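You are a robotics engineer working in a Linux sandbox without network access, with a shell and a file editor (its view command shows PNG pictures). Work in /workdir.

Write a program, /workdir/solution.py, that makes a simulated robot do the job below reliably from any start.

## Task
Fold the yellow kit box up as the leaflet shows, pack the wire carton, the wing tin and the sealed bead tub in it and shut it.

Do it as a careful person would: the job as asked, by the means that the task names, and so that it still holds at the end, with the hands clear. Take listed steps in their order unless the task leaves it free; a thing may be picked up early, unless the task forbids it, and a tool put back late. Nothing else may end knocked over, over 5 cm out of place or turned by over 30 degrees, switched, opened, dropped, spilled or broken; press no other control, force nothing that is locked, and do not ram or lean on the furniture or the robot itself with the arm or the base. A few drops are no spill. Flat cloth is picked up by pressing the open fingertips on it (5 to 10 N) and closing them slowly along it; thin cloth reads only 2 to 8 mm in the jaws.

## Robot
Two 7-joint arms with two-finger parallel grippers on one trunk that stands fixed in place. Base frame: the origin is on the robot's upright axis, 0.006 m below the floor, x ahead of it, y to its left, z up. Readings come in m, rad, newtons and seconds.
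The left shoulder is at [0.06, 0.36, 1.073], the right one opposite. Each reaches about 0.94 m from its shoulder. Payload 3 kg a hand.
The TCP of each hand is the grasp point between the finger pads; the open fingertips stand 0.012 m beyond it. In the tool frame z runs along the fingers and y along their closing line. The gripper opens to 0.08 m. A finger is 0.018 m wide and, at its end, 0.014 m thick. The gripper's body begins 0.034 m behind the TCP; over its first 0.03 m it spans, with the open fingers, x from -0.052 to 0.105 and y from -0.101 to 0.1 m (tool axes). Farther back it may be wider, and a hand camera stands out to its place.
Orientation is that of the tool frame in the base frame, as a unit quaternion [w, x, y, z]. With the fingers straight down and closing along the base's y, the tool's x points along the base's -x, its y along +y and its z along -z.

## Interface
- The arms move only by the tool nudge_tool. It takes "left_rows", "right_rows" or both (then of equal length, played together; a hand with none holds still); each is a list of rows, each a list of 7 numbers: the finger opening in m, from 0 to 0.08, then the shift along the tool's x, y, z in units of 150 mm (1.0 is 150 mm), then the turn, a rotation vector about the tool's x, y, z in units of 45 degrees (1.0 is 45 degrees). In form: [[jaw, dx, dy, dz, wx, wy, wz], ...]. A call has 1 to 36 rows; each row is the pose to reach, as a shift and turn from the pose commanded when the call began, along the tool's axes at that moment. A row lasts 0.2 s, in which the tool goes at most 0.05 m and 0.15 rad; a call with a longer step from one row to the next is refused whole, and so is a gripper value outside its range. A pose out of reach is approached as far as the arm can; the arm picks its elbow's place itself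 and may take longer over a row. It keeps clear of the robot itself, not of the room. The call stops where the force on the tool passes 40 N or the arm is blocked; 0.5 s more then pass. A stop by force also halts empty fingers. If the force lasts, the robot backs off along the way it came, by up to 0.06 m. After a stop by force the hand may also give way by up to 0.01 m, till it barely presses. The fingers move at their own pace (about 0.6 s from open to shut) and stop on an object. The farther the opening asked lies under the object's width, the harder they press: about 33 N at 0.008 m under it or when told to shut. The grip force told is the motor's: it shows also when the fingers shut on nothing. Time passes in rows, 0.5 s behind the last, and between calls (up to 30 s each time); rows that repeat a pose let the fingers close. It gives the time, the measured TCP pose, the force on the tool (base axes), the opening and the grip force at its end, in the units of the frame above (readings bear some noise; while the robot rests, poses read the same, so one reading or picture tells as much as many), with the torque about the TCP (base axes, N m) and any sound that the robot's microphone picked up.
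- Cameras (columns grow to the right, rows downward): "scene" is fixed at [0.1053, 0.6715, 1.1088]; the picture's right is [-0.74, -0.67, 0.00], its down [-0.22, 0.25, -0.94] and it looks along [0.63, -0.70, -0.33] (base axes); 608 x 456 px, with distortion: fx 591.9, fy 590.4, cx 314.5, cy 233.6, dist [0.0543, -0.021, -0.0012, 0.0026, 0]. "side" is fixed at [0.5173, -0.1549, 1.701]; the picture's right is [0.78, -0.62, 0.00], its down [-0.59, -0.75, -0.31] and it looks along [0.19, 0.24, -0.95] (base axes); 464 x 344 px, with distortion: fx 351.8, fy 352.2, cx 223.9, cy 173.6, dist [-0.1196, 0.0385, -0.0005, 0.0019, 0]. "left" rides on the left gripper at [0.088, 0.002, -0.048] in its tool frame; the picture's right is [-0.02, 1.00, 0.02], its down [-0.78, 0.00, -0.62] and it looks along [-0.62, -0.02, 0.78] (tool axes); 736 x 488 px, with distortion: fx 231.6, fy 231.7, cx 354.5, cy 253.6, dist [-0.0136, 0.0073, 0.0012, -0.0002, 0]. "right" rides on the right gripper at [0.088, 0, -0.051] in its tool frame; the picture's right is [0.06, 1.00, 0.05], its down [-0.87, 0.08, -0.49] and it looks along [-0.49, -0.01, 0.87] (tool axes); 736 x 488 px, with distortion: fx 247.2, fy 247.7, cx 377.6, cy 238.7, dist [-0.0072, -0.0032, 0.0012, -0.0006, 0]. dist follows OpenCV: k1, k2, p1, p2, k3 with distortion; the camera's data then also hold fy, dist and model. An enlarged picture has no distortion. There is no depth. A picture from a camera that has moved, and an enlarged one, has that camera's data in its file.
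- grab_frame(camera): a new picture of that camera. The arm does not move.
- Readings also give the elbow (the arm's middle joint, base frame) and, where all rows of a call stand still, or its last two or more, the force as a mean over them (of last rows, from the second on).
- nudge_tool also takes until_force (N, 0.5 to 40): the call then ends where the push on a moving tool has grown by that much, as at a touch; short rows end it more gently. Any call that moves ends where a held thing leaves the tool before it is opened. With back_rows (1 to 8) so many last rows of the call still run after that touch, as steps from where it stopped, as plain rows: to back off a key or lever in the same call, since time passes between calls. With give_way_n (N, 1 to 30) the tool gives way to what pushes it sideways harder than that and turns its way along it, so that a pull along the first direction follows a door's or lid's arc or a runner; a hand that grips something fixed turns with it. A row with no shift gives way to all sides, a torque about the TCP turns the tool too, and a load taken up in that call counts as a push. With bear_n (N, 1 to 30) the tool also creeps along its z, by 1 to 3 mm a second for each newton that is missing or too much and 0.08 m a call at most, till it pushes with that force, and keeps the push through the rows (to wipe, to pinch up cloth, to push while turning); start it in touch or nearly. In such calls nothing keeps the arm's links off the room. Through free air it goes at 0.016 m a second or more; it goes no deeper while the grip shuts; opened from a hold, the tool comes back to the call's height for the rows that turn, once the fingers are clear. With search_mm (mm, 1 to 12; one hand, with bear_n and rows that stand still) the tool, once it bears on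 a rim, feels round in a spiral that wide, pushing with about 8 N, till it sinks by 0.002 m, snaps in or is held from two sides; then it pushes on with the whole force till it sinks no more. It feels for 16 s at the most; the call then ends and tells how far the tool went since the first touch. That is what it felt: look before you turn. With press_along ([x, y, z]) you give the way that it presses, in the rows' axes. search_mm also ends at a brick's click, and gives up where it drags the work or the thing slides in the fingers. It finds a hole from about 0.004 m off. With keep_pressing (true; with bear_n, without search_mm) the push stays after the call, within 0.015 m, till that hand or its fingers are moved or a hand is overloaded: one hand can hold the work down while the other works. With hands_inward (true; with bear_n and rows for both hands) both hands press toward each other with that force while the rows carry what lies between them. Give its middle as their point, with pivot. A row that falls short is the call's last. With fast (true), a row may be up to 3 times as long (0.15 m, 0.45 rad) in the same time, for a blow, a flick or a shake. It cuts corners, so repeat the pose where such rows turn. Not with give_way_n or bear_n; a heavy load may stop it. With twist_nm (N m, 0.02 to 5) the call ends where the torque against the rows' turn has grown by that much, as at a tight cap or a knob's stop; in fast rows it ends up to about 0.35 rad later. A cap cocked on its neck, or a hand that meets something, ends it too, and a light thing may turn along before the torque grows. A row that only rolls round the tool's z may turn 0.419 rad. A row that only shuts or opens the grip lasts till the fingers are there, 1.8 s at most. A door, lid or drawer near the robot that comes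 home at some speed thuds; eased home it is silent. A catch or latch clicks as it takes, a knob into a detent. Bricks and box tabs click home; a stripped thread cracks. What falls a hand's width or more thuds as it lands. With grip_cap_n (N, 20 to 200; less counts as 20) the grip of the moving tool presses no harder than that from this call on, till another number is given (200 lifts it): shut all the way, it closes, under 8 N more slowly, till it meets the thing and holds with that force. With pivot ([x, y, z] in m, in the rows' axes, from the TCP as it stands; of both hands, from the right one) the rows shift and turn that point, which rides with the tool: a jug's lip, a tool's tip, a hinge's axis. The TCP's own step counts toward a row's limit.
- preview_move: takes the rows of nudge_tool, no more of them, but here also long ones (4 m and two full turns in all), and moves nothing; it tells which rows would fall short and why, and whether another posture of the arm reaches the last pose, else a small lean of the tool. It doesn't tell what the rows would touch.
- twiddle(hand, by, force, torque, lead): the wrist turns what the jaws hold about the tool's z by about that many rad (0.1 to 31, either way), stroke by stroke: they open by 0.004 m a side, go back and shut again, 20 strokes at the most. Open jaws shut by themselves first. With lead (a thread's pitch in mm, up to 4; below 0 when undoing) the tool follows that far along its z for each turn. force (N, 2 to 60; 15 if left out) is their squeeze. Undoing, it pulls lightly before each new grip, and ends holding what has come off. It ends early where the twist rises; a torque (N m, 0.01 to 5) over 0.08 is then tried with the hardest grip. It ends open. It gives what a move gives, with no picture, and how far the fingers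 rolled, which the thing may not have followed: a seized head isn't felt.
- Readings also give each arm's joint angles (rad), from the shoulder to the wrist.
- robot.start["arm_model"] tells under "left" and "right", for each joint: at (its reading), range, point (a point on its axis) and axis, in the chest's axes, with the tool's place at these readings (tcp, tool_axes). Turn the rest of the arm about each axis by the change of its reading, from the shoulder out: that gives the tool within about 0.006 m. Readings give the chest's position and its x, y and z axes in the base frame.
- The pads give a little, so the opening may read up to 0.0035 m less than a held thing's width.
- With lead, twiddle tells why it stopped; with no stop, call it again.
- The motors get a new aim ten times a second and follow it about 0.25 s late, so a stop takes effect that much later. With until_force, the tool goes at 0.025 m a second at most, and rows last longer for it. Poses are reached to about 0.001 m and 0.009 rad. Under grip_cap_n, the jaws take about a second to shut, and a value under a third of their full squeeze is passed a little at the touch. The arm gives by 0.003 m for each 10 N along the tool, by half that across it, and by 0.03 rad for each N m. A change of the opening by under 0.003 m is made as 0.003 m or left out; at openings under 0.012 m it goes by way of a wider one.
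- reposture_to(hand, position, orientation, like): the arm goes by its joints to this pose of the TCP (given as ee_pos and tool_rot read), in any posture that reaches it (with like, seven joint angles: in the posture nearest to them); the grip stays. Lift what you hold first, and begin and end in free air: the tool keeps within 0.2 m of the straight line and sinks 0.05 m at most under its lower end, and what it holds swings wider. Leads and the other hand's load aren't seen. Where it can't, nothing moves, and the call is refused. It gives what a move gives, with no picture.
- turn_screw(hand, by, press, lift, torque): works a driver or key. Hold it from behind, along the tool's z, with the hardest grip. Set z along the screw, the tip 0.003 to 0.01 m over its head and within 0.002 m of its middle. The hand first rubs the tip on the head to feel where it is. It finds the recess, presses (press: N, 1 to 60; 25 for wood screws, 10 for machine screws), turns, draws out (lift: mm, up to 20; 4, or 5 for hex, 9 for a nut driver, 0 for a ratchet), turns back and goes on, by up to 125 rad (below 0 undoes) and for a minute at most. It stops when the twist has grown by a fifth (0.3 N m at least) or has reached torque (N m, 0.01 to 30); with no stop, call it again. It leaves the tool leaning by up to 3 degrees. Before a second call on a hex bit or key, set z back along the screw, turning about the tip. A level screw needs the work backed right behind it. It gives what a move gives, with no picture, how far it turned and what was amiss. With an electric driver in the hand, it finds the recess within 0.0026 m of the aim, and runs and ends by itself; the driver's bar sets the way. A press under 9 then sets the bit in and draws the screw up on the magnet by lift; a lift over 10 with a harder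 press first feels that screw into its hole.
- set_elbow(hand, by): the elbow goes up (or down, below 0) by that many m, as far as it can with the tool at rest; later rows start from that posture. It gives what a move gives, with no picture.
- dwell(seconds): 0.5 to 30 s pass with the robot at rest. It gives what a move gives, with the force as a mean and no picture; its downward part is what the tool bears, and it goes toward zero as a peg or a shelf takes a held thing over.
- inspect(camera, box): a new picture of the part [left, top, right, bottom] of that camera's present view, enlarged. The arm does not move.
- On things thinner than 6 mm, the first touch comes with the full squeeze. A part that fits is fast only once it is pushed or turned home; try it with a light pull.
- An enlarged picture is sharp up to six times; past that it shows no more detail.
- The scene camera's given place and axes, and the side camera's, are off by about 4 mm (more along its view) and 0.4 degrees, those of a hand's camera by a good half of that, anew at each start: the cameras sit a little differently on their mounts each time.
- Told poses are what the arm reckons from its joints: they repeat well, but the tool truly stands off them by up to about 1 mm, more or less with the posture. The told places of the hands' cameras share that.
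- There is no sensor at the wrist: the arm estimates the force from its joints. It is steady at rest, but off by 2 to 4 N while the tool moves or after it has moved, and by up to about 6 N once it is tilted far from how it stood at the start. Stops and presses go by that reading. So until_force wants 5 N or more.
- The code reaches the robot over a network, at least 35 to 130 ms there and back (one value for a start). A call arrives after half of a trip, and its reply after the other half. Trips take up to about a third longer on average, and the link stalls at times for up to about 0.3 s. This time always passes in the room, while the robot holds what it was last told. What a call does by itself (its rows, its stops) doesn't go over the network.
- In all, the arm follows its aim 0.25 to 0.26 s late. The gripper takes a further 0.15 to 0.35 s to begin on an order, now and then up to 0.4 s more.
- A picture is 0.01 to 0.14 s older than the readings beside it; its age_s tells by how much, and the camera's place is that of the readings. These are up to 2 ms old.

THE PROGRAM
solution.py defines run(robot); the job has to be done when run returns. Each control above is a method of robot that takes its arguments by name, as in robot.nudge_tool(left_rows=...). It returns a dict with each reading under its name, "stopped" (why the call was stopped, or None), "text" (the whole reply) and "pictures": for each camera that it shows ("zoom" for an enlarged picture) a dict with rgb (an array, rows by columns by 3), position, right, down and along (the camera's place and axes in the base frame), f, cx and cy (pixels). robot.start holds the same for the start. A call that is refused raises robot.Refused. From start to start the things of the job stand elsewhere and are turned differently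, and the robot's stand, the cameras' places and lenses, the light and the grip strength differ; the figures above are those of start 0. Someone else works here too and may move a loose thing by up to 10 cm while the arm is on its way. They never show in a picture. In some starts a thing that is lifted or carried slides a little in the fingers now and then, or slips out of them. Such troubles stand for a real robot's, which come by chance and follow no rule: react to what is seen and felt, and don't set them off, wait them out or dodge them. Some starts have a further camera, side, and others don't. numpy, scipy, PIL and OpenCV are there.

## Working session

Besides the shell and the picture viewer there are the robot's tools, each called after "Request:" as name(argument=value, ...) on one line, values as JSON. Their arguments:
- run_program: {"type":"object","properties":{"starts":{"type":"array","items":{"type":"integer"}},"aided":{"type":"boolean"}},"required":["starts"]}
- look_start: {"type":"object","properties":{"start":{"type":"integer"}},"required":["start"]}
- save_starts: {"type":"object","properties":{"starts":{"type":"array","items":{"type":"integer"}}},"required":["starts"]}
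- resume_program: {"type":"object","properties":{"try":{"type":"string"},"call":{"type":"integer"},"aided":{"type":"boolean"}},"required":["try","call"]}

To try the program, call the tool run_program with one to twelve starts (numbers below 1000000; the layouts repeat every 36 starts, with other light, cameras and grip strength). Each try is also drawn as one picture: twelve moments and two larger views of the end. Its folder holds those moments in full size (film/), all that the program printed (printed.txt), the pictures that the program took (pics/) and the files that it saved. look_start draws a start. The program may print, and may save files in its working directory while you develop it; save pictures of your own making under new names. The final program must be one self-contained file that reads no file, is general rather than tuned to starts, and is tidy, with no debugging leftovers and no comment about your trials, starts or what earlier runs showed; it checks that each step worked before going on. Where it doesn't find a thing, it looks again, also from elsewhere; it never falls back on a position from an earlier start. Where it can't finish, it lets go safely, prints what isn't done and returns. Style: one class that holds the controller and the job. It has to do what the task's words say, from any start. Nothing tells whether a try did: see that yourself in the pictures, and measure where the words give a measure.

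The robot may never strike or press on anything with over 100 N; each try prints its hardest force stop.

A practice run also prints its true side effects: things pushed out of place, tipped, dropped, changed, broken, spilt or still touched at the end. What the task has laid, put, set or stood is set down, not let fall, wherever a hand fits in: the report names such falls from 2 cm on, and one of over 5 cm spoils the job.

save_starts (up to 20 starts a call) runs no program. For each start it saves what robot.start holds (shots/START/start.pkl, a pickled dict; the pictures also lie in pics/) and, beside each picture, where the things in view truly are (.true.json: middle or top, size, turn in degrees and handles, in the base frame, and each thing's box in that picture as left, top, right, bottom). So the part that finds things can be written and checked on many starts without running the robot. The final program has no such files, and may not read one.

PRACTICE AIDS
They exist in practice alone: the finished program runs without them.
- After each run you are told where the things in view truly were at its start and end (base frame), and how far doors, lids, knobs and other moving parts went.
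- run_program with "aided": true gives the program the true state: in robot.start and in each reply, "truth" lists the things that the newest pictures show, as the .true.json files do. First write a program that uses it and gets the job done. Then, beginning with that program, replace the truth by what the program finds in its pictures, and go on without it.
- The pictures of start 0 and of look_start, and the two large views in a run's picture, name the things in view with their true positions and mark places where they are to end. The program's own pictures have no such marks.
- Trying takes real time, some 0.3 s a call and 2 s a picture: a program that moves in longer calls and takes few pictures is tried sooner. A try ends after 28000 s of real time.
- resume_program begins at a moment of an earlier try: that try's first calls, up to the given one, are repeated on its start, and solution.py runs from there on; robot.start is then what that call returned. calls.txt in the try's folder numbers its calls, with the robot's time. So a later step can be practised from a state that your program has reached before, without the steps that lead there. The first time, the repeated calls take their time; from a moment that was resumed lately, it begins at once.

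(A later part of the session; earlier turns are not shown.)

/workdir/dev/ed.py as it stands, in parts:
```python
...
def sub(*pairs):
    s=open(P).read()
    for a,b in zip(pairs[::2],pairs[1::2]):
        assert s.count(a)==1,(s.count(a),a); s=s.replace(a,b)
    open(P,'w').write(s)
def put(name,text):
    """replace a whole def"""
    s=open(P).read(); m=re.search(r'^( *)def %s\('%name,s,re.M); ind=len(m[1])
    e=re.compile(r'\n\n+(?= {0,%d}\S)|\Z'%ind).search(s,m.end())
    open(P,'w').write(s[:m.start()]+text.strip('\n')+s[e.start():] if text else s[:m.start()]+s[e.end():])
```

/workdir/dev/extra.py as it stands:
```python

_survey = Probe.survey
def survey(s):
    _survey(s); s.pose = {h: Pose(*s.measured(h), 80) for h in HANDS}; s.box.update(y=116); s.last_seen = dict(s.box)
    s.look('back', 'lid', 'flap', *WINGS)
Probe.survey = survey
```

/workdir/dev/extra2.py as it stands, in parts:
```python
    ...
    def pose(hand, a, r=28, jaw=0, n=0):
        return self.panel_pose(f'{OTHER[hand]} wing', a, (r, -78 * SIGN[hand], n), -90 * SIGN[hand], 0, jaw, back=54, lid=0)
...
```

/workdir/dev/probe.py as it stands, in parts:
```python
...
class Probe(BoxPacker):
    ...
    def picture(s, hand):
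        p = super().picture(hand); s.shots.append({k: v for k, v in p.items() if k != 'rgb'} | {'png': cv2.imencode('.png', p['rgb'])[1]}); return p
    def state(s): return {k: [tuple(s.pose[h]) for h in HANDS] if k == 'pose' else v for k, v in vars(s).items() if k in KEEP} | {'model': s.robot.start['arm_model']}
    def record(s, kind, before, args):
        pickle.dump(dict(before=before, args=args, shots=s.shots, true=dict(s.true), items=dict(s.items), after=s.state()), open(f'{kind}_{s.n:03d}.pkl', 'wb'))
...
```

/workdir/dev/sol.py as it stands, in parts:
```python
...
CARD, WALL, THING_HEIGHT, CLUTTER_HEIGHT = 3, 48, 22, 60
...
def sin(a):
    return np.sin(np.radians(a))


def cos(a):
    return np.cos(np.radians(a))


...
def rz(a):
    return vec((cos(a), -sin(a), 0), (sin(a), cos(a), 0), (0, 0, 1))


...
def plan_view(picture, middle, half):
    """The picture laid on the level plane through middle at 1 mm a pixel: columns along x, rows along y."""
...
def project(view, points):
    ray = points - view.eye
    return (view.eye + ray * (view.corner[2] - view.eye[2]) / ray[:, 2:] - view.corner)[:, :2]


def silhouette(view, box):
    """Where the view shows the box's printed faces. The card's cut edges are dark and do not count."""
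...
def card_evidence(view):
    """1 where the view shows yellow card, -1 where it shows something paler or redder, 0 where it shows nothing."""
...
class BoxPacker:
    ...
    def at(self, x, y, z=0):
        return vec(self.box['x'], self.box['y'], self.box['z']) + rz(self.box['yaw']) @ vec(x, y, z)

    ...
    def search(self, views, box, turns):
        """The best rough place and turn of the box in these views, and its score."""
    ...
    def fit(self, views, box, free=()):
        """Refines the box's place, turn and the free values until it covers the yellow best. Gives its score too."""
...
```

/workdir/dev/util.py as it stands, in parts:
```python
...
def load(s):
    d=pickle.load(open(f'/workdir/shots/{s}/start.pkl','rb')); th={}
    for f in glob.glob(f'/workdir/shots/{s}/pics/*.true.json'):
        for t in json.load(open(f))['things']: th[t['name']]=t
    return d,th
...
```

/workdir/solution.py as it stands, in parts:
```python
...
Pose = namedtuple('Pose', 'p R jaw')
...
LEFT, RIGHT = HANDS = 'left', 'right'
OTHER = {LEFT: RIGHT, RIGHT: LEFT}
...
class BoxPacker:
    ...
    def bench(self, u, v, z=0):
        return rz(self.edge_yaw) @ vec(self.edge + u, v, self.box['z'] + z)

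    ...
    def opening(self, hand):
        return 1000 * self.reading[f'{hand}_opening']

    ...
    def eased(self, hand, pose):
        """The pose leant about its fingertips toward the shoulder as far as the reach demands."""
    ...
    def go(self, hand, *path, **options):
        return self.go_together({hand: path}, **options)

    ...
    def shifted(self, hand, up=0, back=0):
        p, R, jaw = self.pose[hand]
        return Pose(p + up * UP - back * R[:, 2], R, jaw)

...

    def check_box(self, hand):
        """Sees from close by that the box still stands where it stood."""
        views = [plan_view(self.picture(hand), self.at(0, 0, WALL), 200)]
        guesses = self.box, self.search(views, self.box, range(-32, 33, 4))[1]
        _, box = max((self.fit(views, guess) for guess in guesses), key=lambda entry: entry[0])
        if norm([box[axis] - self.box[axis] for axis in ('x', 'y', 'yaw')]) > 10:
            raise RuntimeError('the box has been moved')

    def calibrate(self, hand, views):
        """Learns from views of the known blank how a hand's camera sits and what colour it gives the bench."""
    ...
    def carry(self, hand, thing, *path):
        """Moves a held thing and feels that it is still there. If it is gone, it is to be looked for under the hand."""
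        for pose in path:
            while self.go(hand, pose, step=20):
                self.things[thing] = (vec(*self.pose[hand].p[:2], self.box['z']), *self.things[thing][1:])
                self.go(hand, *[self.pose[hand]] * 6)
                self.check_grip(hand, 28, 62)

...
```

```bash
cd /workdir && sed -n 800,1150p dev/sol.py
```

```text
            self.pinch_wing(hand, pose)
        self.jaws(RIGHT, 12)  # the lid has slid to the left, so this hand has its wing nearer the crease
        self.set_wings(HANDS, pose)

    def refold_wing(self):
        """Pinches the wing again that rests farther out. The other hand backs the lid at its far edge."""
        backer = min(HANDS, key=lambda side: self.box[f'{side} wing'])
        self.bring_for_lid(150)
        pose = partial(self.wing_pose, back=self.box['back'] + 3)
        for hand in HANDS:
            self.move(hand, pose(hand, 60, 40 * (hand != backer), -1), .5 * (hand == RIGHT))
        self.go(backer, pose(backer, 40, 0, -10), pose(backer, 14, 0, -10), step=8)
        self.pinch_wing(OTHER[backer], pose)
        self.jaws(OTHER[backer], 12)
        self.set_wings([OTHER[backer]], pose)
        self.go(backer, pose(backer, 50, 0, -10))

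    def wing_pose(self, hand, r, jaw, n, angle=0, **bends):
        """The pose at the wing on a hand's side, r out from the crease and n over the inner face."""
        g = SIGN[hand]
        return self.panel_pose(f'{OTHER[hand]} wing', angle, (r, -78 * g, n), -90 * g, 0, jaw, **bends)

    def pinch_wing(self, hand, pose):
        """The upper finger pushes a raised wing over while the lower one slips under the lid."""
        self.go(hand, pose(hand, 2, 40, -1), step=6)
        self.go(hand, pose(hand, 2, 30, 4))
        self.go(hand, pose(hand, 0, 30, 8), pose(hand, -4, 30, 11), pose(hand, -16, 30, 11), step=6)
        for stage in ((-16, 22, 8), (-20, 15, 5), (-29, 15, 6)):
            self.go(hand, pose(hand, *stage), step=4)

    def set_wings(self, hands, pose):
        """Holds pinched wings while their creases set, then lets them rise gently."""
        self.wait(22)
        for *stage, step in ((-17, 15, 6, 4), (-17, 28, 11, 12), (-17, 70, 12, 12), (50, 70, 12, 12)):
            self.go_together({hand: [pose(hand, *stage)] for hand in hands}, step)
        self.box.update({f'{OTHER[hand]} wing': 97 for hand in hands})

    def bring_for_lid(self, room=0):
        self.bring(max(70, 615 - self.bench(0, self.lane(room))[0]), 66 - self.edge_yaw, room)

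    # Packing

    def slot(self, width, length):
        """Where the next thing comes down in the box, its width between the fingers, and the camera's bearing there."""
        far = 45 - width / 2
        return ((far, 57 - length / 2, 270), (far, length / 2 - 54, 270), (length / 2 - 62, -2, 180))[len(self.packed)]

    def height_map(self, view, thing):
        """The function that tells, for points near a thing, how high whatever else stands there may be."""
        shapes = {}
        for other, (middle, angle, sides) in self.things.items():
            corners = vec(*product((-.5, .5), (-.5, .5), (0, 1))) * (*sides + 12, THING_HEIGHT)
            shapes[other] = cv2.convexHull(np.int32(project(view, middle + corners @ rz(angle).T)))
        rows, columns = np.indices(view.seen.shape)
        clutter = occupied(view) & (self.on_bench(view.corner + np.dstack([columns, rows, 0 * rows]))[..., 0] > 10)
        clutter[cv2.dilate(silhouette(view, self.box), np.ones((17, 17))) > 0] = 0
        for shape in shapes.values():
            cv2.fillConvexPoly(clutter, shape, 0)
        clutter = cv2.morphologyEx(clutter, cv2.MORPH_CLOSE, np.ones((21, 21)))
        heights = np.maximum(THING_HEIGHT * clutter, CLUTTER_HEIGHT * cv2.erode(clutter, np.ones((11, 11))))
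        for other in set(shapes) - {thing}:
            cv2.fillConvexPoly(heights, shapes[other], THING_HEIGHT)
        for slab in slabs(self.box):
            corners = np.int32(slab.reshape(-1, 3) - view.corner)
            panel = cv2.fillConvexPoly(0 * heights, cv2.convexHull(corners[:, :2].copy()), int(corners[:, 2].max()))
            heights = np.maximum(heights, cv2.dilate(panel, np.ones((5, 5))))
        return lambda points: heights[tuple(np.int32(points - view.corner).T[1::-1])]

    def clash(self, hand, pose, height):
        """The cost of how far a pose is out of reach and how deep the hand would lie in what stands near."""
        fingers = [(side, end * (pose.jaw / 2 + thick), z) for side in (-9, 9) for end in (-1, 1)
                   for thick, z in ((0, 7), (7, 7), (14, 7), (20, -8), (26, -23))]
        hull = pose.p + np.r_[HAND_HULL, fingers] @ pose.R.T
        depth, far = self.box['z'] + 1 + height(hull) - hull[:, 2], max(0, self.overreach(hand, pose))
        return 10 * np.maximum(depth, 0).sum() + (5 + far) * far + 1000 * self.in_bench(pose)

    def best_grip(self, thing, place, height):
        """The least leant grip that is in reach, here and in the box, keeps the hand clear and was not tried yet."""
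        _, turn, size = self.things[thing]
        plans = []
        for hand, k, lean, toward in product(HANDS, range(12), range(0, 30, 4), range(0, 360, 30)):
            camera = turn + 30 * k
            if (k % 3 and thing != TUB or abs(lean * sin(toward)) > 8.5 or toward and not lean
                    or abs(wrap(camera - 180 - 60 * SIGN[hand])) > 140):
                continue
            length, width = np.roll(size, k // 3)
            R = aim(camera, lean, camera + toward)
            pose = Pose(place + (10 + lean / 8) * UP - R @ (0, 0, 7), R, min(80, width + 16))
            x, y, heading = self.slot(width, length)
            cost = self.clash(hand, pose, height) + 3 * (hand == LEFT)
            cost += 10 * max(0, self.overreach(hand, self.box_pose((x, y, 8), aim(heading))))
            cost += lean + 2 * abs(lean * sin(toward)) + abs(wrap(camera - heading - self.box['yaw'])) / 60
            cost += 30 * sum(norm(old.p - pose.p) < 15 and norm(old.R - R) < .6 for old in self.tried)
            plans.append(Plan(cost, hand, pose, (x, y, heading), None))
        return min(plans, key=lambda plan: plan.cost)

    def slides(self, thing, height):
        """The ways to slide a thing under the shut fingers, over free bench, to where it is best gripped."""
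        place, foot = self.things[thing][0], self.foot(thing)
        strokes = (rz(heading) @ (50, 0, 0) for heading in range(0, 360, 20))
        free = [(self.best_grip(thing, place + .8 * stroke, height).cost, stroke) for stroke in strokes
                if not height(np.linspace(foot, foot + stroke, 6)[1:]).any() and self.on_bench(place + stroke)[0] > 50]
        ways = product(HANDS, range(-135, 136, 15), range(0, 51, 5), range(130, 221, 10))
        for (cost, stroke), (hand, camera, lean, toward) in product(sorted(free, key=lambda entry: entry[0])[:1], ways):
            R = aim(180 + 60 * SIGN[hand] + camera, lean, toward)
            lowest = (*np.clip(-20 * R[2, :2], -1, 1) * (8, 12), 12)
            pose = Pose(place - stroke / 10 + 13 * UP - R @ lowest, R, 0)
            clash = max(self.clash(hand, pose._replace(p=pose.p + part * stroke), height) for part in (0, .5, 1))
            awkwardness = lean / 2 + abs(camera) / 60 + 10 * (hand == LEFT)
            yield Plan(SLIDE_COST + min(cost, 100) + clash + awkwardness, hand, pose, None, stroke)

    def hover(self, thing, later=()):
        """Brings a hand just over a thing and sees that it is still there.

        A thing that is hemmed in is slid out first. If a later thing bars even that, that one is taken instead.
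        """
        before = np.inf
        for _ in range(7):
            self.find_things([thing], self.things[thing][0])
            place = self.things[thing][0]
            height = self.height_map(plan_view(self.picture_over(RIGHT, place + 200 * UP, 270), place, 220), thing)
            grip = self.best_grip(thing, place, height)
            slides = self.slides(thing, height) if grip.cost > SLIDE_COST else ()
            _, hand, pose, slot, stroke = min([grip, *slides], key=lambda plan: plan.cost)
            clash = self.clash(hand, pose, height)
            for other in later:
                if clash > 150 and norm(self.things[other][0] - place) < 120:
                    return self.hover(other)
            if clash > 600:
                raise RuntimeError(f'no hand can get at the {thing}')
            self.tried.append(pose)
            self.park(OTHER[hand])
            self.move(hand, pose._replace(p=pose.p + 58 * UP))
            if norm(self.spot_things(self.picture(hand), place, 100).get(thing, [before])[0] - place) < 9:
                if slot:
                    return thing, hand, pose, slot
                self.go(hand, self.shifted(hand, -44))
                if self.go(hand, pose, pose, step=1.5, until_force=5):
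                    self.go(hand, self.pose[hand]._replace(p=self.pose[hand].p + stroke - UP), step=6)
                self.go(hand, self.shifted(hand, 40))
            before = place
        raise RuntimeError(f'the {thing} does not stay in place')

    def carry(self, hand, thing, *path):
        """Moves a held thing and feels that it is still there. If it is gone, it is to be looked for under the hand."""
        for pose in path:
            while self.go(hand, pose, step=20):
                self.things[thing] = (vec(*self.pose[hand].p[:2], self.box['z']), *self.things[thing][1:])
                self.go(hand, *[self.pose[hand]] * 6)
                self.check_grip(hand, 28, 62)

    def pack(self, thing):
        self.bring_for_lid()
        later = [other for other in THINGS if other not in (thing, *self.packed)]
        thing, hand, pose, (x, y, heading) = self.hover(thing, later)
        if self.go(hand, pose, until_force=10) and self.pose[hand].p[2] > pose.p[2] + 5:
            raise RuntimeError(f'the fingers met something at the {thing}')
        self.jaws(hand, 0, squeeze=20)
        self.check_grip(hand, 28, 62)
        width, droop = self.opening(hand), 28 * norm(pose.R[:2, 2])
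        over = lambda z: self.box_pose((x, y, z), aim(heading))
        lifted, above = self.shifted(hand, 58 + droop), over(64 + droop)
        first, last = (wrap(bearing(p.R[:, 0]), 180 + 60 * SIGN[hand]) for p in (pose, above))
        path = [Pose(lifted.p, aim(a), 0) for a in sweep(first, last, 60)]
        path += [Pose(p, above.R, 0) for p in np.linspace(lifted.p, above.p, 4)[1:-1]]
        try:
            self.carry(hand, thing, lifted, *(self.eased(hand, p) for p in path), above)
            self.check_box(hand)
            self.carry(hand, thing, over(28 + droop))
            self.go(hand, over(7), step=3, until_force=9)
            if self.pose[hand].p[2] > over(17 + droop).p[2]:
                raise RuntimeError(f'the {thing} does not reach the floor of the box')
        except RuntimeError:
            if self.opening(hand) > 28:
                self.carry(hand, thing, self.shifted(hand, lifted.p[2] - self.pose[hand].p[2]), lifted)
                self.go(hand, pose._replace(jaw=0), until_force=9)
            raise
        self.things[thing] = (self.at(x, y), *self.things[thing][1:])
        self.check_grip(hand, 28, 62)
        inward = 11 * (bool(self.packed) - pose.R[2, 0])  # the flap and the wings need room along the walls
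        hop = self.measured(hand)[0] - vec((0, 0, 5), (inward, 0, 5), (inward, 0, 5), (inward, 0, 0)) @ above.R.T
        self.go(hand, *(above._replace(p=p) for p in hop), step=3)
        self.jaws(hand, width + 7)
        self.go(hand, self.shifted(hand, 60), step=12)
        self.look()
        if self.in_box(self.things[thing][0]):
            self.packed.append(thing)

    # Shutting

    def lid_point(self, panel, r, n, **bends):
        """Box y and z of a point of the lid or the flap, with the back wall upright unless told otherwise."""
        p, R = frame(panel, {**self.box, 'x': 0, 'y': 0, 'z': 0, 'yaw': 0, 'back': 90, **bends})
        return (p + R @ (r, 0, n))[1:]

    def shut(self):
        if self.box['back'] + self.box['lid'] < 160:
            if min(self.box[wing] for wing in WINGS) < 88:  # it has caught on a side wall
                self.refold_wing()
                self.look('lid')
            self.swing_lid()
            self.tuck_flap()
        self.press_lid()

    def swing_lid(self):
        """The left hand swings the lid over until its wings are in. The right one holds the box down meanwhile."""
        self.bring_for_lid(238)
        self.park(LEFT)
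        thumb = lambda z: self.box_pose((-68, -35, z), ry(-70) @ aim(0), tool=(-9, 0, 12))
        self.move(RIGHT, thumb(58))
        self.go(RIGHT, thumb(35), step=2.5)

        def rod(back, lid, x=45, r=95):
            gap = 1.5 + 9 * abs(cos(back + lid)) + 18 * abs(sin(back + lid))
            return self.box_pose((x, *self.lid_point('lid', r, -gap, back=back, lid=lid)), ry(80) @ aim(180))

        self.move(LEFT, rod(35, 0, 110))
        self.go(LEFT, *(rod(a, 0) for a in sweep(35, 90, 5)), *(rod(90, a) for a in sweep(0, 50, 4)), step=15)
        self.go(RIGHT, self.shifted(RIGHT, 12), self.shifted(RIGHT, 12, 50))
        self.go(LEFT, rod(90, 55, r=92), rod(90, 60, r=90), rod(90, 64, r=88), step=4)
        self.box.update(back=50, lid=37)

    def tuck_flap(self):
        """One finger bends the flap in while the other bears on the lid. The left hand backs the box meanwhile."""
        def straddle(lid, flap, dy=0, dz=0):
            lean = np.degrees(np.arcsin((21 * sin(flap) - 1.5 * cos(flap) + 1.5) / 38)) + lid - 90
            y, z = self.lid_point('flap', 21, -1.5, lid=lid, flap=flap)
            return self.box_pose((-25, y + dy, z + dz), rx(lean) @ ry(-22) @ aim(180), 38, (8, -19, 12))

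        self.move(RIGHT, straddle(66, 50, 0, 25))
        self.go(RIGHT, straddle(66, 50), step=5)
        self.go(LEFT, self.shifted(LEFT, 12), self.shifted(LEFT, 12, 70))
        backing = lambda y, x=-15: self.box_pose((x, y, 36), rx(-18) @ ry(30) @ aim(90), tool=(-9, 0, 12))
        self.park(LEFT)
        self.move(LEFT, backing(125, 60))
        self.go(LEFT, backing(95))
        self.go(LEFT, backing(73), step=5)
        self.go(RIGHT, *(straddle(66, a) for a in range(50, 106, 5)), *(straddle(a, 105) for a in range(66, 78)),
                straddle(77, 105), straddle(77, 105, -7, 1), step=4)
        self.go(LEFT, backing(95), backing(125, 60))
        self.park(LEFT)
        self.box.update(back=86, lid=81, flap=90)

    def press_lid(self):
        press = lambda z: self.box_pose((-25, -31, z), rx(-10) @ ry(-22) @ aim(180), 38, (8, 19, 12))
        if norm(self.pose[RIGHT].p - press(75).p) > 60:
            self.park(LEFT)
            self.move(RIGHT, press(95))
        self.go(RIGHT, press(72), step=4)
        self.go(RIGHT, press(WALL + 1), step=2)
        self.wait(15)
        self.lid_gap = (self.measured(RIGHT)[0] - self.pose[RIGHT].p)[2]
        self.go(RIGHT, press(80), step=8)
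        self.box.update(back=87, lid=94, flap=86)

    # The job

    def steps(self):
        """Each step's name, action, the panels to measure after it, and the test that it is done."""
        box = lambda *panels: min(self.box[panel] for panel in panels)
        for side in sorted(HANDS, key=lambda wall: self.at(SIGN[wall], 0)[0]):
            yield f'raise the {side} side', lambda: self.raise_side(side), HANDS, lambda: box(side) > 55
        for side in HANDS:
            ears = f'{side} front ear', f'{side} back ear'
            yield f'fold the {side} ears in', lambda: self.fold_ears(side), HANDS + ears, lambda: box(*ears) > 60
        yield 'raise the front wall', self.raise_front, HANDS + ('front',), lambda: box('front') > 35
        yield 'roll the inner wall over', self.roll_front, ('front',), lambda: box('front', 'top') > 76
        yield 'click the tabs home', self.lock_front, (), lambda: self.clicks > 1
        yield 'raise the back wall', self.raise_back, ('back', 'flap'), lambda: box('back', 'flap') > 25
        for thing in THINGS:
            yield f'pack the {thing}', lambda: self.pack(thing), ('back',), lambda: thing in self.packed
        yield 'fold the wings in', self.fold_wings, ('back', 'flap') + WINGS, lambda: box(*WINGS) > 45
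        yield 'crease the wings past square', self.refold_wing, ('back', 'flap') + WINGS, lambda: box(*WINGS) > 90
        yield ('shut the lid', self.shut, ('lid', 'flap') + WINGS,
               lambda: self.lid_gap < 4 and box('back') + box('lid') > 176 and box(*WINGS) > 45)

    def work(self):
        name = 'find the box and the things'
        try:
            self.survey()
            for name, act, panels, done in self.steps():
                self.attempt(act, panels, done)
        except Exception as setback:
            print(f'Not done: {name}, and all after it ({setback}).')
        self.let_go()

    def attempt(self, act, panels, done):
        """Does a step and looks at the result, again and again until its test is passed, four times at most."""
        reason = 'it did not hold'
        for _ in range(4):
            if done():
                return
            try:
                act()
            except RuntimeError as setback:
                reason = setback
                self.let_go()
            self.look(*panels)
        if not done():
            raise RuntimeError(reason)


def run(robot):
    BoxPacker(robot).work()
```

```bash
cd /workdir && ls runs | tail -15 && ls runs/093_*/near_* && cat dev/probe.py && cat dev/t42.py && cat dev/B
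```

```text
087_start27
087_start28
087_start29
088_start26
088_start29
089_start26
090_start26
091_start26
092_start26
093_start29
093_start56
093_start57
093_start60
093_start62
093_start65
runs/093_start29/near_345.pkl
runs/093_start29/near_383.pkl
runs/093_start29/near_424.pkl
runs/093_start29/near_477.pkl
runs/093_start56/near_377.pkl
runs/093_start56/near_417.pkl
runs/093_start56/near_470.pkl
runs/093_start56/near_526.pkl
runs/093_start57/near_379.pkl
runs/093_start57/near_415.pkl
runs/093_start57/near_469.pkl
runs/093_start57/near_506.pkl
runs/093_start60/near_386.pkl
runs/093_start60/near_422.pkl
runs/093_start60/near_483.pkl
runs/093_start62/near_364.pkl
runs/093_start62/near_403.pkl
runs/093_start62/near_439.pkl
runs/093_start62/near_478.pkl
runs/093_start65/near_349.pkl
runs/093_start65/near_387.pkl
runs/093_start65/near_428.pkl
runs/093_start65/near_469.pkl


import sys, pickle, base64, traceback, time
NAMES = {'left side': 'left', 'right side': 'right', 'front wall': 'front', 'wall top': 'top', 'inner wall': 'inner',
         'back wall': 'back', 'lid flap': 'flap', 'left lid wing': 'left wing', 'right lid wing': 'right wing'}
SHORT = lambda n: ''.join(w[0] for w in n.split()) if ' ' in n else n[:2]
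KEEP = 'pose', 'mount', 'box', 'edge', 'edge_yaw', 'things', 'packed', 'clicks', 'clutter', 'tint', 'last_seen'
def log(*a, f='log.txt'):
    with open(f, 'a') as o: print(*a, file=o)
class Done(BaseException): pass
class Probe(BoxPacker):
    def __init__(s, robot):
        s.n = 0; s.true = {}; s.items = {}; s.shots = []; s.told = {}
        if STATE: robot.start.setdefault('arm_model', STATE['model'])
        super().__init__(robot); s.take(robot.start)
    def take(s, r):
        for t in r.get('truth') or []:
            n = t['name']
            if n == 'yellow kit box': s.true.update(x=1e3*t['centre'][0], y=1e3*t['centre'][1], z=1e3*t['foot_top_z'][0], yaw=t['yaw'], tilt=t['tilt'])
            elif 'now' in t: s.true[NAMES.get(n[15:], n[15:])] = t['now']
            else: s.items[n] = t
    def changes(s):
        out = [f'{SHORT(k)}={v:.0f}' for k, v in s.true.items() if abs(v - s.told.get(k, 0)) > 2.5]
        s.told.update({k: v for k, v in s.true.items() if abs(v - s.told.get(k, 0)) > 2.5}); return ' '.join(out)
    def call(s, c, **k):
        f = sys._getframe(1); chain = []
        while f.f_code.co_name not in ('attempt', 'work', 'run'): chain.append(f'{f.f_code.co_name}:{f.f_lineno}'); f = f.f_back
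        chain = [x for x in chain if not x.startswith(('<', 'go_together', 'logged'))][::-1]
        s.n += 1
        try: r = super().call(c, **k)
        except RuntimeError as e: log(s.n, *chain[:2], e); raise
        s.take(r); hs = [h for h in HANDS if h + '_rows' in k or k.get('hand') == h]
        extra = [l[:130] for l in r['text'].split('\n') if 'heard' in l or 'reach' in l]
        line = f"{s.n} {chain[0]} {chain[1].split(':')[0] if chain[1:] else ''} " + ' '.join(
            f"{h[0]} F{norm(r[h + '_contact_force']):.0f} o{1e3*r[h + '_opening']:.1f}" + f" g{r[h + '_finger_force']:.0f}" * (r[h + '_finger_force'] > 3 and r[h + '_opening'] > .001) + (f" e{norm(s.measured(h)[0] - s.pose[h].p):.0f}" if c == 'nudge_tool' else '') for h in hs)
        line += ' ' + (r['stopped'] or '')[:110] + ' '.join(extra)
        log(line, s.changes(), f='full.txt')
        log(s.n, *[(h, np.round(r[h + '_joint angles'], 2).tolist(), np.round(s.measured(h)[0]).tolist(), r[h + '_contact_force']) for h in hs], f='q.txt')
        if r['stopped'] or extra or any(norm(r[h + '_contact_force']) > 25 for h in hs): log(' !', line)
        return r
    def picture(s, hand):
        p = super().picture(hand); s.shots.append({k: v for k, v in p.items() if k != 'rgb'} | {'png': cv2.imencode('.png', p['rgb'])[1]}); return p
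    def state(s): return {k: [tuple(s.pose[h]) for h in HANDS] if k == 'pose' else v for k, v in vars(s).items() if k in KEEP} | {'model': s.robot.start['arm_model']}
    def record(s, kind, before, args):
        pickle.dump(dict(before=before, args=args, shots=s.shots, true=dict(s.true), items=dict(s.items), after=s.state()), open(f'{kind}_{s.n:03d}.pkl', 'wb'))
    def look(s, *free, **k):
        s.shots = []; before = pickle.loads(pickle.dumps(s.state())); t = time.process_time()
        try: return super().look(*free, **k)
        finally:
            s.record('look', before, (free, k)); T = s.true
            if T:
                log(f" {s.n} look {s.box['x']:.0f},{s.box['y']:.0f},{s.box['yaw']:.0f} err", *[f"{wrap(s.box[a] - T[a]):.1f}" for a in ('x', 'y', 'yaw', 'z')[:4 if 'z' in free or k else 3]],
                    *[f"{SHORT(p)}={s.box[p]:.0f}/{T[p]:.0f}" for p in PANELS if p in T and (p in free or abs(s.box[p] - T[p]) > 12)])
                if USE_TRUTH: s.box.update({a: T[a] for a in ('x', 'y', 'yaw', *free) if a in T and a != 'z'})
            else: log(f" {s.n} look {s.box['x']:.0f},{s.box['y']:.0f},{s.box['yaw']:.0f}", *[f"{SHORT(p)}={s.box[p]:.0f}" for p in free])
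    def spot_things(s, picture, *a):
        found = super().spot_things(picture, *a); s.shots = s.shots[-1:]; s.record('spot', s.state(), a); out = []
        for t, (p, turn, size) in found.items():
            o = s.items.get(t) or s.items.get('sealed ' + t)
            out.append(f"{t[5:]} {np.round(p[:2] - 1e3*vec(*o['centre'][:2]), 1)} {wrap(turn - o['yaw'], 0, 90):.0f} {np.round(np.sort(size) - 1e3*np.sort(o['size'][:2]))}" if o else f'{t[5:]} {p[:2].round()}')
        log(f' {s.n} spot', *out); return found
    def fit(s, *a):
        r = super().fit(*a); s.fits = getattr(s, 'fits', [])[-1:] + [r]; return r
    def check_box(s, hand):
        s.shots = []
        try: super().check_box(hand)
        finally:
            s.record('near', s.state(), hand); b = max(s.fits, key=lambda e: e[0])[1]
            log(f' {s.n} near', *[f'{b[a] - s.box[a]:.1f}' for a in ('x', 'y', 'yaw')])
    def survey(s):
        if STATE:
            vars(s).update({k: STATE[k] for k in KEEP if k in STATE}); s.pose = {h: Pose(*p) for h, p in zip(HANDS, STATE['pose'])}; s.n = STATE['n']; s.packed = list(s.packed); s.last_seen = dict(s.box)
        else:
            super().survey(); log(f' edge {s.edge:.0f} {s.edge_yaw:.1f} mount {s.mount[LEFT].round(1)} lane {s.bench(0, s.lane())[:2].round()}')
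    def attempt(s, act, *a):
        name = sys._getframe(1).f_locals['name']
        if STATE and STATE.get('name') not in (None, name): return
        if STATE: STATE['name'] = None
        pickle.dump(s.state() | {'n': s.n, 'name': name}, open(f'state_{s.n}.pkl', 'wb'))
        if STOP and STOP in name: raise Done
        log(f"== {s.n} t={s.reading['time']:.0f} {name}")
        def logged():
            try: act()
            except RuntimeError as e: log(' SETBACK', s.n, [f'{f.name}:{f.lineno}' for f in traceback.extract_tb(e.__traceback__)[1:] if f.name != '<lambda>'][:2], str(e)[:100]); raise
        super().attempt(logged, *a)
def run(robot):
    p = Probe(robot)
    try: p.work()
    except Done: pass
    except Exception: log(traceback.format_exc()[-900:])
    log('END', p.n, f"t={p.reading['time']:.0f}")
    for c in ('scene', 'side'):
        if c in robot.start['pictures'] or STATE: p.take(robot.grab_frame(camera=c))
    p.told = {}; log(' ', p.changes())
import pickle,sys
from sol import *
out=[]
for n in (568,609):
    d=pickle.load(open(f'/workdir/runs/092_start26/look_{n}.pkl','rb')); b=BoxPacker.__new__(BoxPacker); vars(b).update(d['after'])
    T={**b.box,**{k:v for k,v in d['true'].items() if k in b.box and k!='z'}}
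    vs=[plan_view({**s,'rgb':cv2.imdecode(s['png'],1)},b.at(0,40),400) for s in d['shots'][-2:]]
    for box in (b.box,T): print(n,[round(blur(card_evidence(v))[silhouette(v,box)>0].sum()) for v in vs])
    for v in vs:
        im=cv2.cvtColor(np.uint8(127+127*card_evidence(v)),cv2.COLOR_GRAY2BGR)
        for box,c in ((b.box,(0,0,255)),(T,(0,200,0))): cv2.drawContours(im,cv2.findContours(silhouette(v,box),cv2.RETR_EXTERNAL,1)[0],-1,c,2)
        out.append(cv2.resize(im,None,fx=.42,fy=.42,interpolation=cv2.INTER_AREA))
cv2.imwrite('/tmp/a.png',np.hstack(out))
#!/usr/bin/env python3
"""B [truth] [stop=NAME] [state=RUN:N]"""
import sys,glob,base64
o=dict(a.split('=') if '=' in a else (a,1) for a in sys.argv[1:])
src=open('/workdir/dev/sol.py').read()+open('/workdir/dev/probe.py').read()
st='None'
if 'state' in o:
    r,n=o['state'].split(':'); n=int(n); m=max(k for f in glob.glob(f'/workdir/runs/{r}/state_*.pkl') if (k:=int(f.split('_')[-1][:-4]))<=n)
    import pickle; d=pickle.load(open(f'/workdir/runs/{r}/state_{m}.pkl','rb'))
    if m<n: d={**d,**pickle.load(open(f'/workdir/runs/{r}/look_{n:03d}.pkl','rb'))['after'],'n':n}
    if 'box' in o: d['box'].update(eval('{%s}'%o['box']))
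    st='pickle.loads(base64.b64decode(%r))'%base64.b64encode(pickle.dumps(d))
open('/workdir/solution.py','w').write(src+f"USE_TRUTH = {'truth' in o}\nSTOP = {o.get('stop')!r}\nSTATE = {st}\n"+(open('/workdir/dev/extra.py').read() if 'extra' in o else ''))
```

```bash
cd /workdir/dev && cat > t50.py <<'E'
import pickle,sys,glob
from sol import *
out=[]
for f in ['093_start29/near_345','093_start56/near_377','093_start62/near_364']:
    d=pickle.load(open(f'/workdir/runs/{f}.pkl','rb')); b=BoxPacker.__new__(BoxPacker); vars(b).update(d['after'])
    s=d['shots'][-1]; pic={**s,'rgb':cv2.imdecode(s['png'],1)}
    v=plan_view(pic,b.at(0,0,WALL),200)
    im=cv2.cvtColor(np.uint8(127+127*card_evidence(v)),cv2.COLOR_GRAY2BGR)
    cv2.drawContours(im,cv2.findContours(silhouette(v,b.box),cv2.RETR_EXTERNAL,1)[0],-1,(0,0,255),2)
    print(b.box['x'],b.box['y'],b.box['yaw'],(v.eye-b.at(0,0))@rz(b.box['yaw']))
    out.append(np.hstack([cv2.resize(pic['rgb'][...,::-1],(603,400)),im]))
cv2.imwrite('/tmp/a.png',np.vstack(out))
E
python3 t50.py
```

```text
651.9202014752037 180.9330072203811 65.7085087713328 [ 17.55985861 -50.11634316 125.09997602]
613.76997904736 231.22523517662535 65.79999999999998 [ 15.07569306 -52.42928539 129.84987997]
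622.6008766640535 122.62850295265531 65.39721655793163 [ 26.40209104 -52.94633315 134.59995199]
```

View /tmp/a.png

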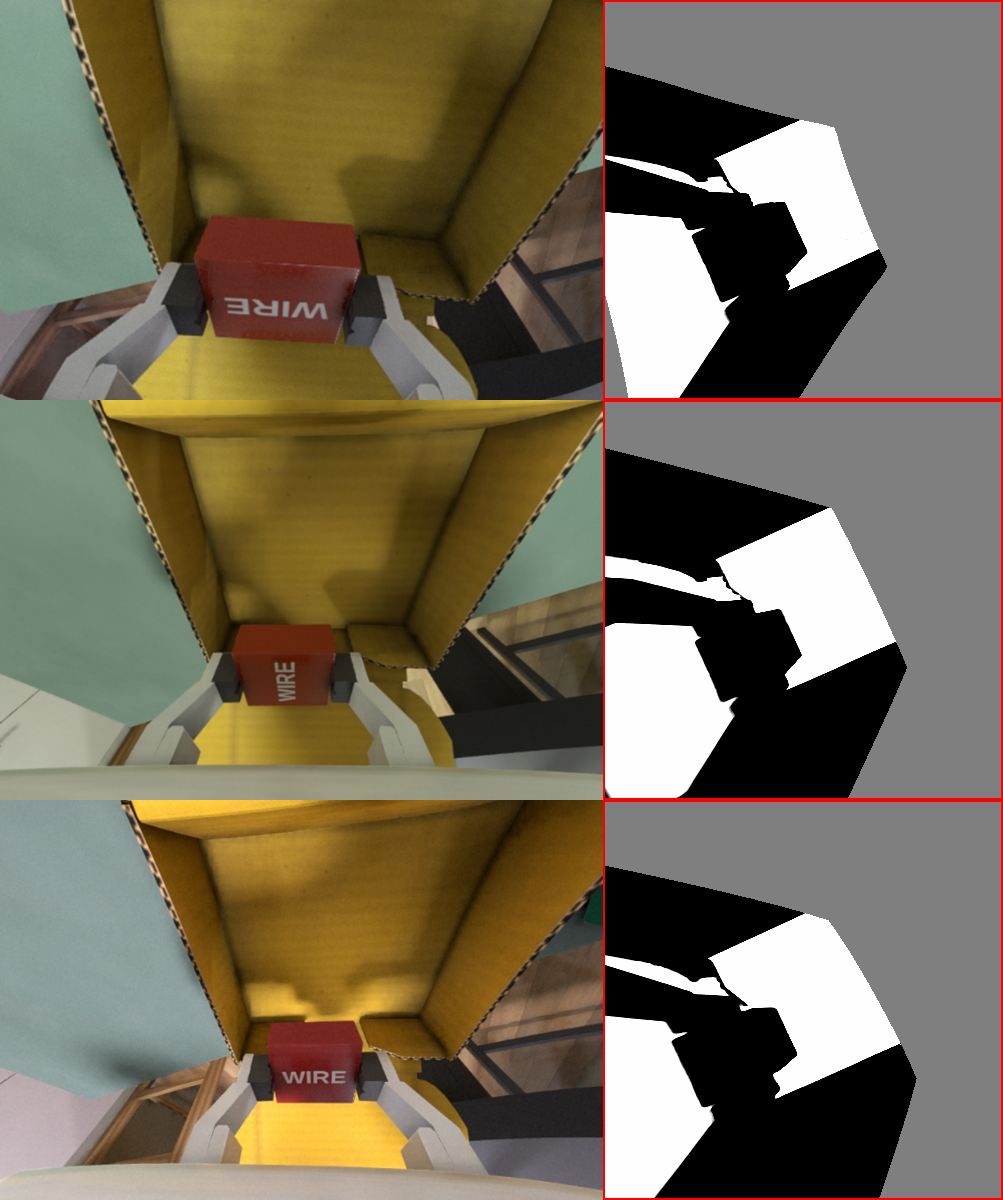

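```bash
cd /workdir/dev && cat ed.py && python3 - <<'E'
from ed import *
sub("""    return (view.eye + ray * (view.corner[2] - view.eye[2]) / ray[:, 2:] - view.corner)[:, :2]""",
"""    return (view.eye + ray * (view.corner[2] - view.eye[2]) / np.minimum(ray[:, 2:], -5) - view.corner)[:, :2]""")
E
cat > t51.py <<'E'
import pickle,sys,glob
from sol import *
rng=np.random.default_rng(0)
for f in sorted(glob.glob(f'/workdir/runs/{sys.argv[1]}/near_*.pkl')):
    d=pickle.load(open(f,'rb')); b=BoxPacker.__new__(BoxPacker); vars(b).update(d['after'])
    pics=[{**s,'rgb':cv2.imdecode(s['png'],1)} for s in d['shots']]
    true=dict(b.box); out=[]
    for r in (0,15,30,70):
        a=rng.uniform(0,360); b.box={**true,'x':true['x']+r*cos(a),'y':true['y']+r*sin(a)}
        views=[plan_view(p,b.at(0,0,WALL),200) for p in pics]
        guesses=b.box,b.search(views,b.box,range(-32,33,4))[1]
        s,box=max((b.fit(views,g) for g in guesses),key=lambda e:e[0])
        out.append(' '.join(f'{box[k]-true[k]:5.1f}' for k in ('x','y','yaw')))
    print(f[14:-4],' | '.join(out))
E
python3 t51.py '093*'
```

```text
import re
P='/workdir/dev/sol.py'
def sub(*pairs):
    s=open(P).read()
    for a,b in zip(pairs[::2],pairs[1::2]):
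        assert s.count(a)==1,(s.count(a),a); s=s.replace(a,b)
    open(P,'w').write(s)
def put(name,text):
    """replace a whole def"""
    s=open(P).read(); m=re.search(r'^( *)def %s\('%name,s,re.M); ind=len(m[1])
    e=re.compile(r'\n\n+(?= {0,%d}\S)|\Z'%ind).search(s,m.end())
    open(P,'w').write(s[:m.start()]+text.strip('\n')+s[e.start():] if text else s[:m.start()]+s[e.end():])
093_start29/near_345  -6.5   2.5   1.6 |  -6.4   2.9   1.6 |  -6.5   2.6   1.8 |  -5.9   2.3   1.8
093_start29/near_383  -7.0   3.5   1.6 |  -6.7   3.2   2.0 |  -8.0   3.4   1.6 |  -6.5   4.6 -16.0
093_start29/near_424  -8.5   3.5   1.8 |  -7.7   3.0   2.0 |  -9.9   4.0   2.4 |  -4.5   1.2   2.2
093_start29/near_477 -11.5   5.0   2.8 | -10.3   4.1   2.6 | -12.3   5.2   2.8 | -10.5   4.5   2.6
093_start56/near_377  -4.0   2.0   1.0 |  -4.5   2.1   0.8 |  -5.2   2.0   1.2 |  -4.9   1.7   0.8
093_start56/near_417  -4.0   2.0   1.6 |  -2.3   0.6   1.0 |  -2.8   1.7   0.8 |  -1.6   1.1   0.2
093_start56/near_470  -5.0   2.5   1.2 |  -5.2   2.5   1.2 |  -4.5   2.0   1.4 |  -3.0   1.1   1.6
093_start56/near_526  -5.5   2.0   1.2 |  -4.3   1.8   1.2 |  -4.3   1.2   0.6 |  -6.1   2.0   1.2
093_start57/near_379  -5.5   0.0   3.6 |  -5.2   0.2   3.0 |  -5.6   1.2   2.0 | -16.9   5.5   4.0
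093_start57/near_415  -7.0   0.5   4.0 |  -7.5   0.4   4.4 |  -7.0  -0.1   4.4 | -17.9   5.5   4.0
093_start57/near_469  -7.0   0.0   3.2 |  -8.0  -0.5   3.2 |  -6.4   0.2   1.6 |  -8.7   0.6   4.2
093_start57/near_506  -6.0  -0.5   3.2 |  -6.4  -0.0   3.2 |  -6.2   0.7   4.2 |  -4.6   0.1   0.4
093_start60/near_386  -3.5   0.0   1.6 |  -4.1  -0.0   1.6 |  -3.6  -0.2   1.6 |  -3.8   0.3   1.2
093_start60/near_422  -5.5   1.0   1.8 |  -5.0   0.4   1.6 |  -4.5   0.7   1.6 |  -5.0   0.7   1.6
093_start60/near_483  -4.5   0.0   1.6 |  -4.7  -0.4   2.4 |  -3.4  -0.2   1.2 | 190.8 -163.0 -43.2
093_start62/near_364 -10.5   2.5   3.8 |  -9.7   3.2   4.2 |  -9.7   2.7   4.0 |  -7.3  -0.9   0.4
093_start62/near_403  -4.5   1.0   4.4 |  -2.1   0.8   1.2 |  -4.6   0.5   5.6 |  -3.1   0.1   4.4
093_start62/near_439 -11.0   1.5   3.0 | -11.2   2.2   3.2 | -10.7   1.7   1.6 |  -6.2  -0.4   5.6
093_start62/near_478 -12.0   2.5   3.0 | -10.6   2.3   4.0 | -14.0   4.0   3.2 | -50.9  21.7  -2.0
093_start65/near_349  -4.0  -1.0   3.0 |  -4.0  -0.5   3.6 |  -3.5  -1.5   3.6 | -11.8   2.9   2.4
093_start65/near_387  -1.5   0.0   0.8 |  -1.5   0.2   0.8 |  -1.5   0.5   0.8 |   0.1  -0.2   0.0
093_start65/near_428  -4.0   0.0   3.4 |  -1.0   0.1   0.8 |   0.2  -1.1   0.0 |  -3.3  -1.5   4.8
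093_start65/near_469  -4.5   0.0   3.8 |  -0.5  -0.9   0.4 |  -2.1  -1.2   2.4 |  -3.4  -2.0   4.2
```

```bash
cd /workdir && grep -h -B2 "reach" runs/093_*/full.txt | cut -c1-260 | head -50; for r in runs/093_*; do echo $r; grep -c "reach" $r/full.txt; done
```

```text
424 pack:967 check_box   
425 pack:974 carry l F1 o48.1 g16 e1  
426 pack:974 carry l F3 o48.1 g16 e129 left hand out of reach, approached as far as the arm can: row 10 (row 10: joint 7 at its end (1 is at the shoulder); short by 0.01 
--
429 let_go:388 release l F2 o80.0 e1  
430 let_go:388 release l F3 o80.0 e1  
431 let_go:391 park l F2 o80.0 e30 left hand out of reach, approached as far as the arm can: row 2 (row 2: joint 7 at its end (1 is at the shoulder); short by 0.03 m 
--
478 pack:967 check_box   
479 pack:974 carry r F2 o42.5 g20 e0  
480 pack:974 carry r F2 o42.5 g20 e88 right hand out of reach, approached as far as the arm can: row 16 (row 16: joint 7 at its end (1 is at the shoulder); short by 0.0 
--
482 let_go:388 release l F2 o80.0 e0  
483 let_go:388 release r F2 o78.5 e0  
484 let_go:388 release r F1 o78.5 e27 right hand out of reach, approached as far as the arm can: row 2 (row 2: joint 7 at its end (1 is at the shoulder); short by 0.027 
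--
428 pack:967 check_box   
429 pack:974 carry l F1 o47.7 g18 e0  
430 pack:974 carry l F1 o47.7 g18 e127 left hand out of reach, approached as far as the arm can: row 10 (row 10: joint 7 at its end (1 is at the shoulder); short by 0.01 
--
433 let_go:388 release l F1 o79.9 e1  
434 let_go:388 release l F2 o79.9 e1  
435 let_go:391 park l F2 o79.9 e40 left hand out of reach, approached as far as the arm can: row 2 (row 2: joint 7 at its end (1 is at the shoulder); short by 0.04 m 
--
469 pack:967 check_box   
470 pack:974 carry l F1 o47.3 g18 e0  
471 pack:974 carry l F2 o46.6 g20 e14 left hand out of reach, approached as far as the arm can: row 10 (row 10: joint 7 at its end (1 is at the shoulder); short by 0.01 
runs/093_start29
2
runs/093_start56
0
runs/093_start57
0
runs/093_start60
0
runs/093_start62
2
runs/093_start65
3
```

```bash
cd /workdir/dev && python3 - <<'E'
from ed import *
sub("""        path += [Pose(p, above.R, 0) for p in np.linspace(lifted.p, above.p, 4)[1:-1]]
        try:
            self.carry(hand, thing, lifted, *(self.eased(hand, p) for p in path), above)
            self.check_box(hand)
""","""        path += [Pose(p, above.R, 0) for p in np.linspace(lifted.p, above.p, 4)[1:-1]]
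        path = [lifted, *(self.eased(hand, stop) for stop in path), above]
        try:
            self.carry(hand, thing, *path)
            self.check_box(OTHER[hand])
""",
"""            if self.opening(hand) > 28:
                self.carry(hand, thing, self.shifted(hand, lifted.p[2] - self.pose[hand].p[2]), lifted)
                self.go(hand, pose._replace(jaw=0), until_force=9)
            raise
""","""            if self.opening(hand) > 28:
                self.put_back(hand, thing, path, pose.p[2])
            raise
""",
"""    def pack(self, thing):
""","""    def put_back(self, hand, thing, path, low):
        \"\"\"Takes a held thing back along the path that it came by, and lowers it to the bench.\"\"\"
        p, R, _ = self.pose[hand]
        reached = np.argmin([norm(stop.p - p) + 50 * norm(stop.R - R) for stop in path])
        with suppress(RuntimeError):
            self.carry(hand, thing, *path[reached::-1])
        self.go(hand, self.shifted(hand, low - self.pose[hand].p[2]), until_force=9)

    def pack(self, thing):
""")
put('check_box','''
    def check_box(self, hand):
        """Sees with a parked hand's camera that the box still stands where it stood."""
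        views = [plan_view(self.picture(hand), self.at(0, 40), 400)]
        guesses = self.box, self.search(views, self.box, range(-32, 33, 4))[1]
        _, box = max((self.fit(views, guess) for guess in guesses), key=lambda entry: entry[0])
        if norm([box[axis] - self.box[axis] for axis in ('x', 'y', 'yaw')]) > 10:
            raise RuntimeError('the box has been moved')
''')
s=open('probe.py').read()
s=s.replace("""        try: super().check_box(hand)
        finally:
            s.record('near', s.state(), hand); b""","""        try: super().check_box(hand)
        except RuntimeError:
            if not globals().get('MUTE'): raise
        finally:
            if globals().get('MUTE'): s.picture(OTHER[hand])
            s.record('near', s.state(), hand); b""")
open('probe.py','w').write(s)
open('extra.py','w').write('''
MUTE = True
_check = Probe.check_box
def _once(s, hand):
    _check(s, hand)
    s.alarms = getattr(s, 'alarms', 0) + 1
    if s.alarms == 2 or hand == RIGHT and s.alarms < 4: raise RuntimeError('forced alarm')
Probe.check_box = _once
''')
E
cd .. && dev/B extra stop="fold the wings" && python3 -m py_compile solution.py
```

```text
(no output)
```

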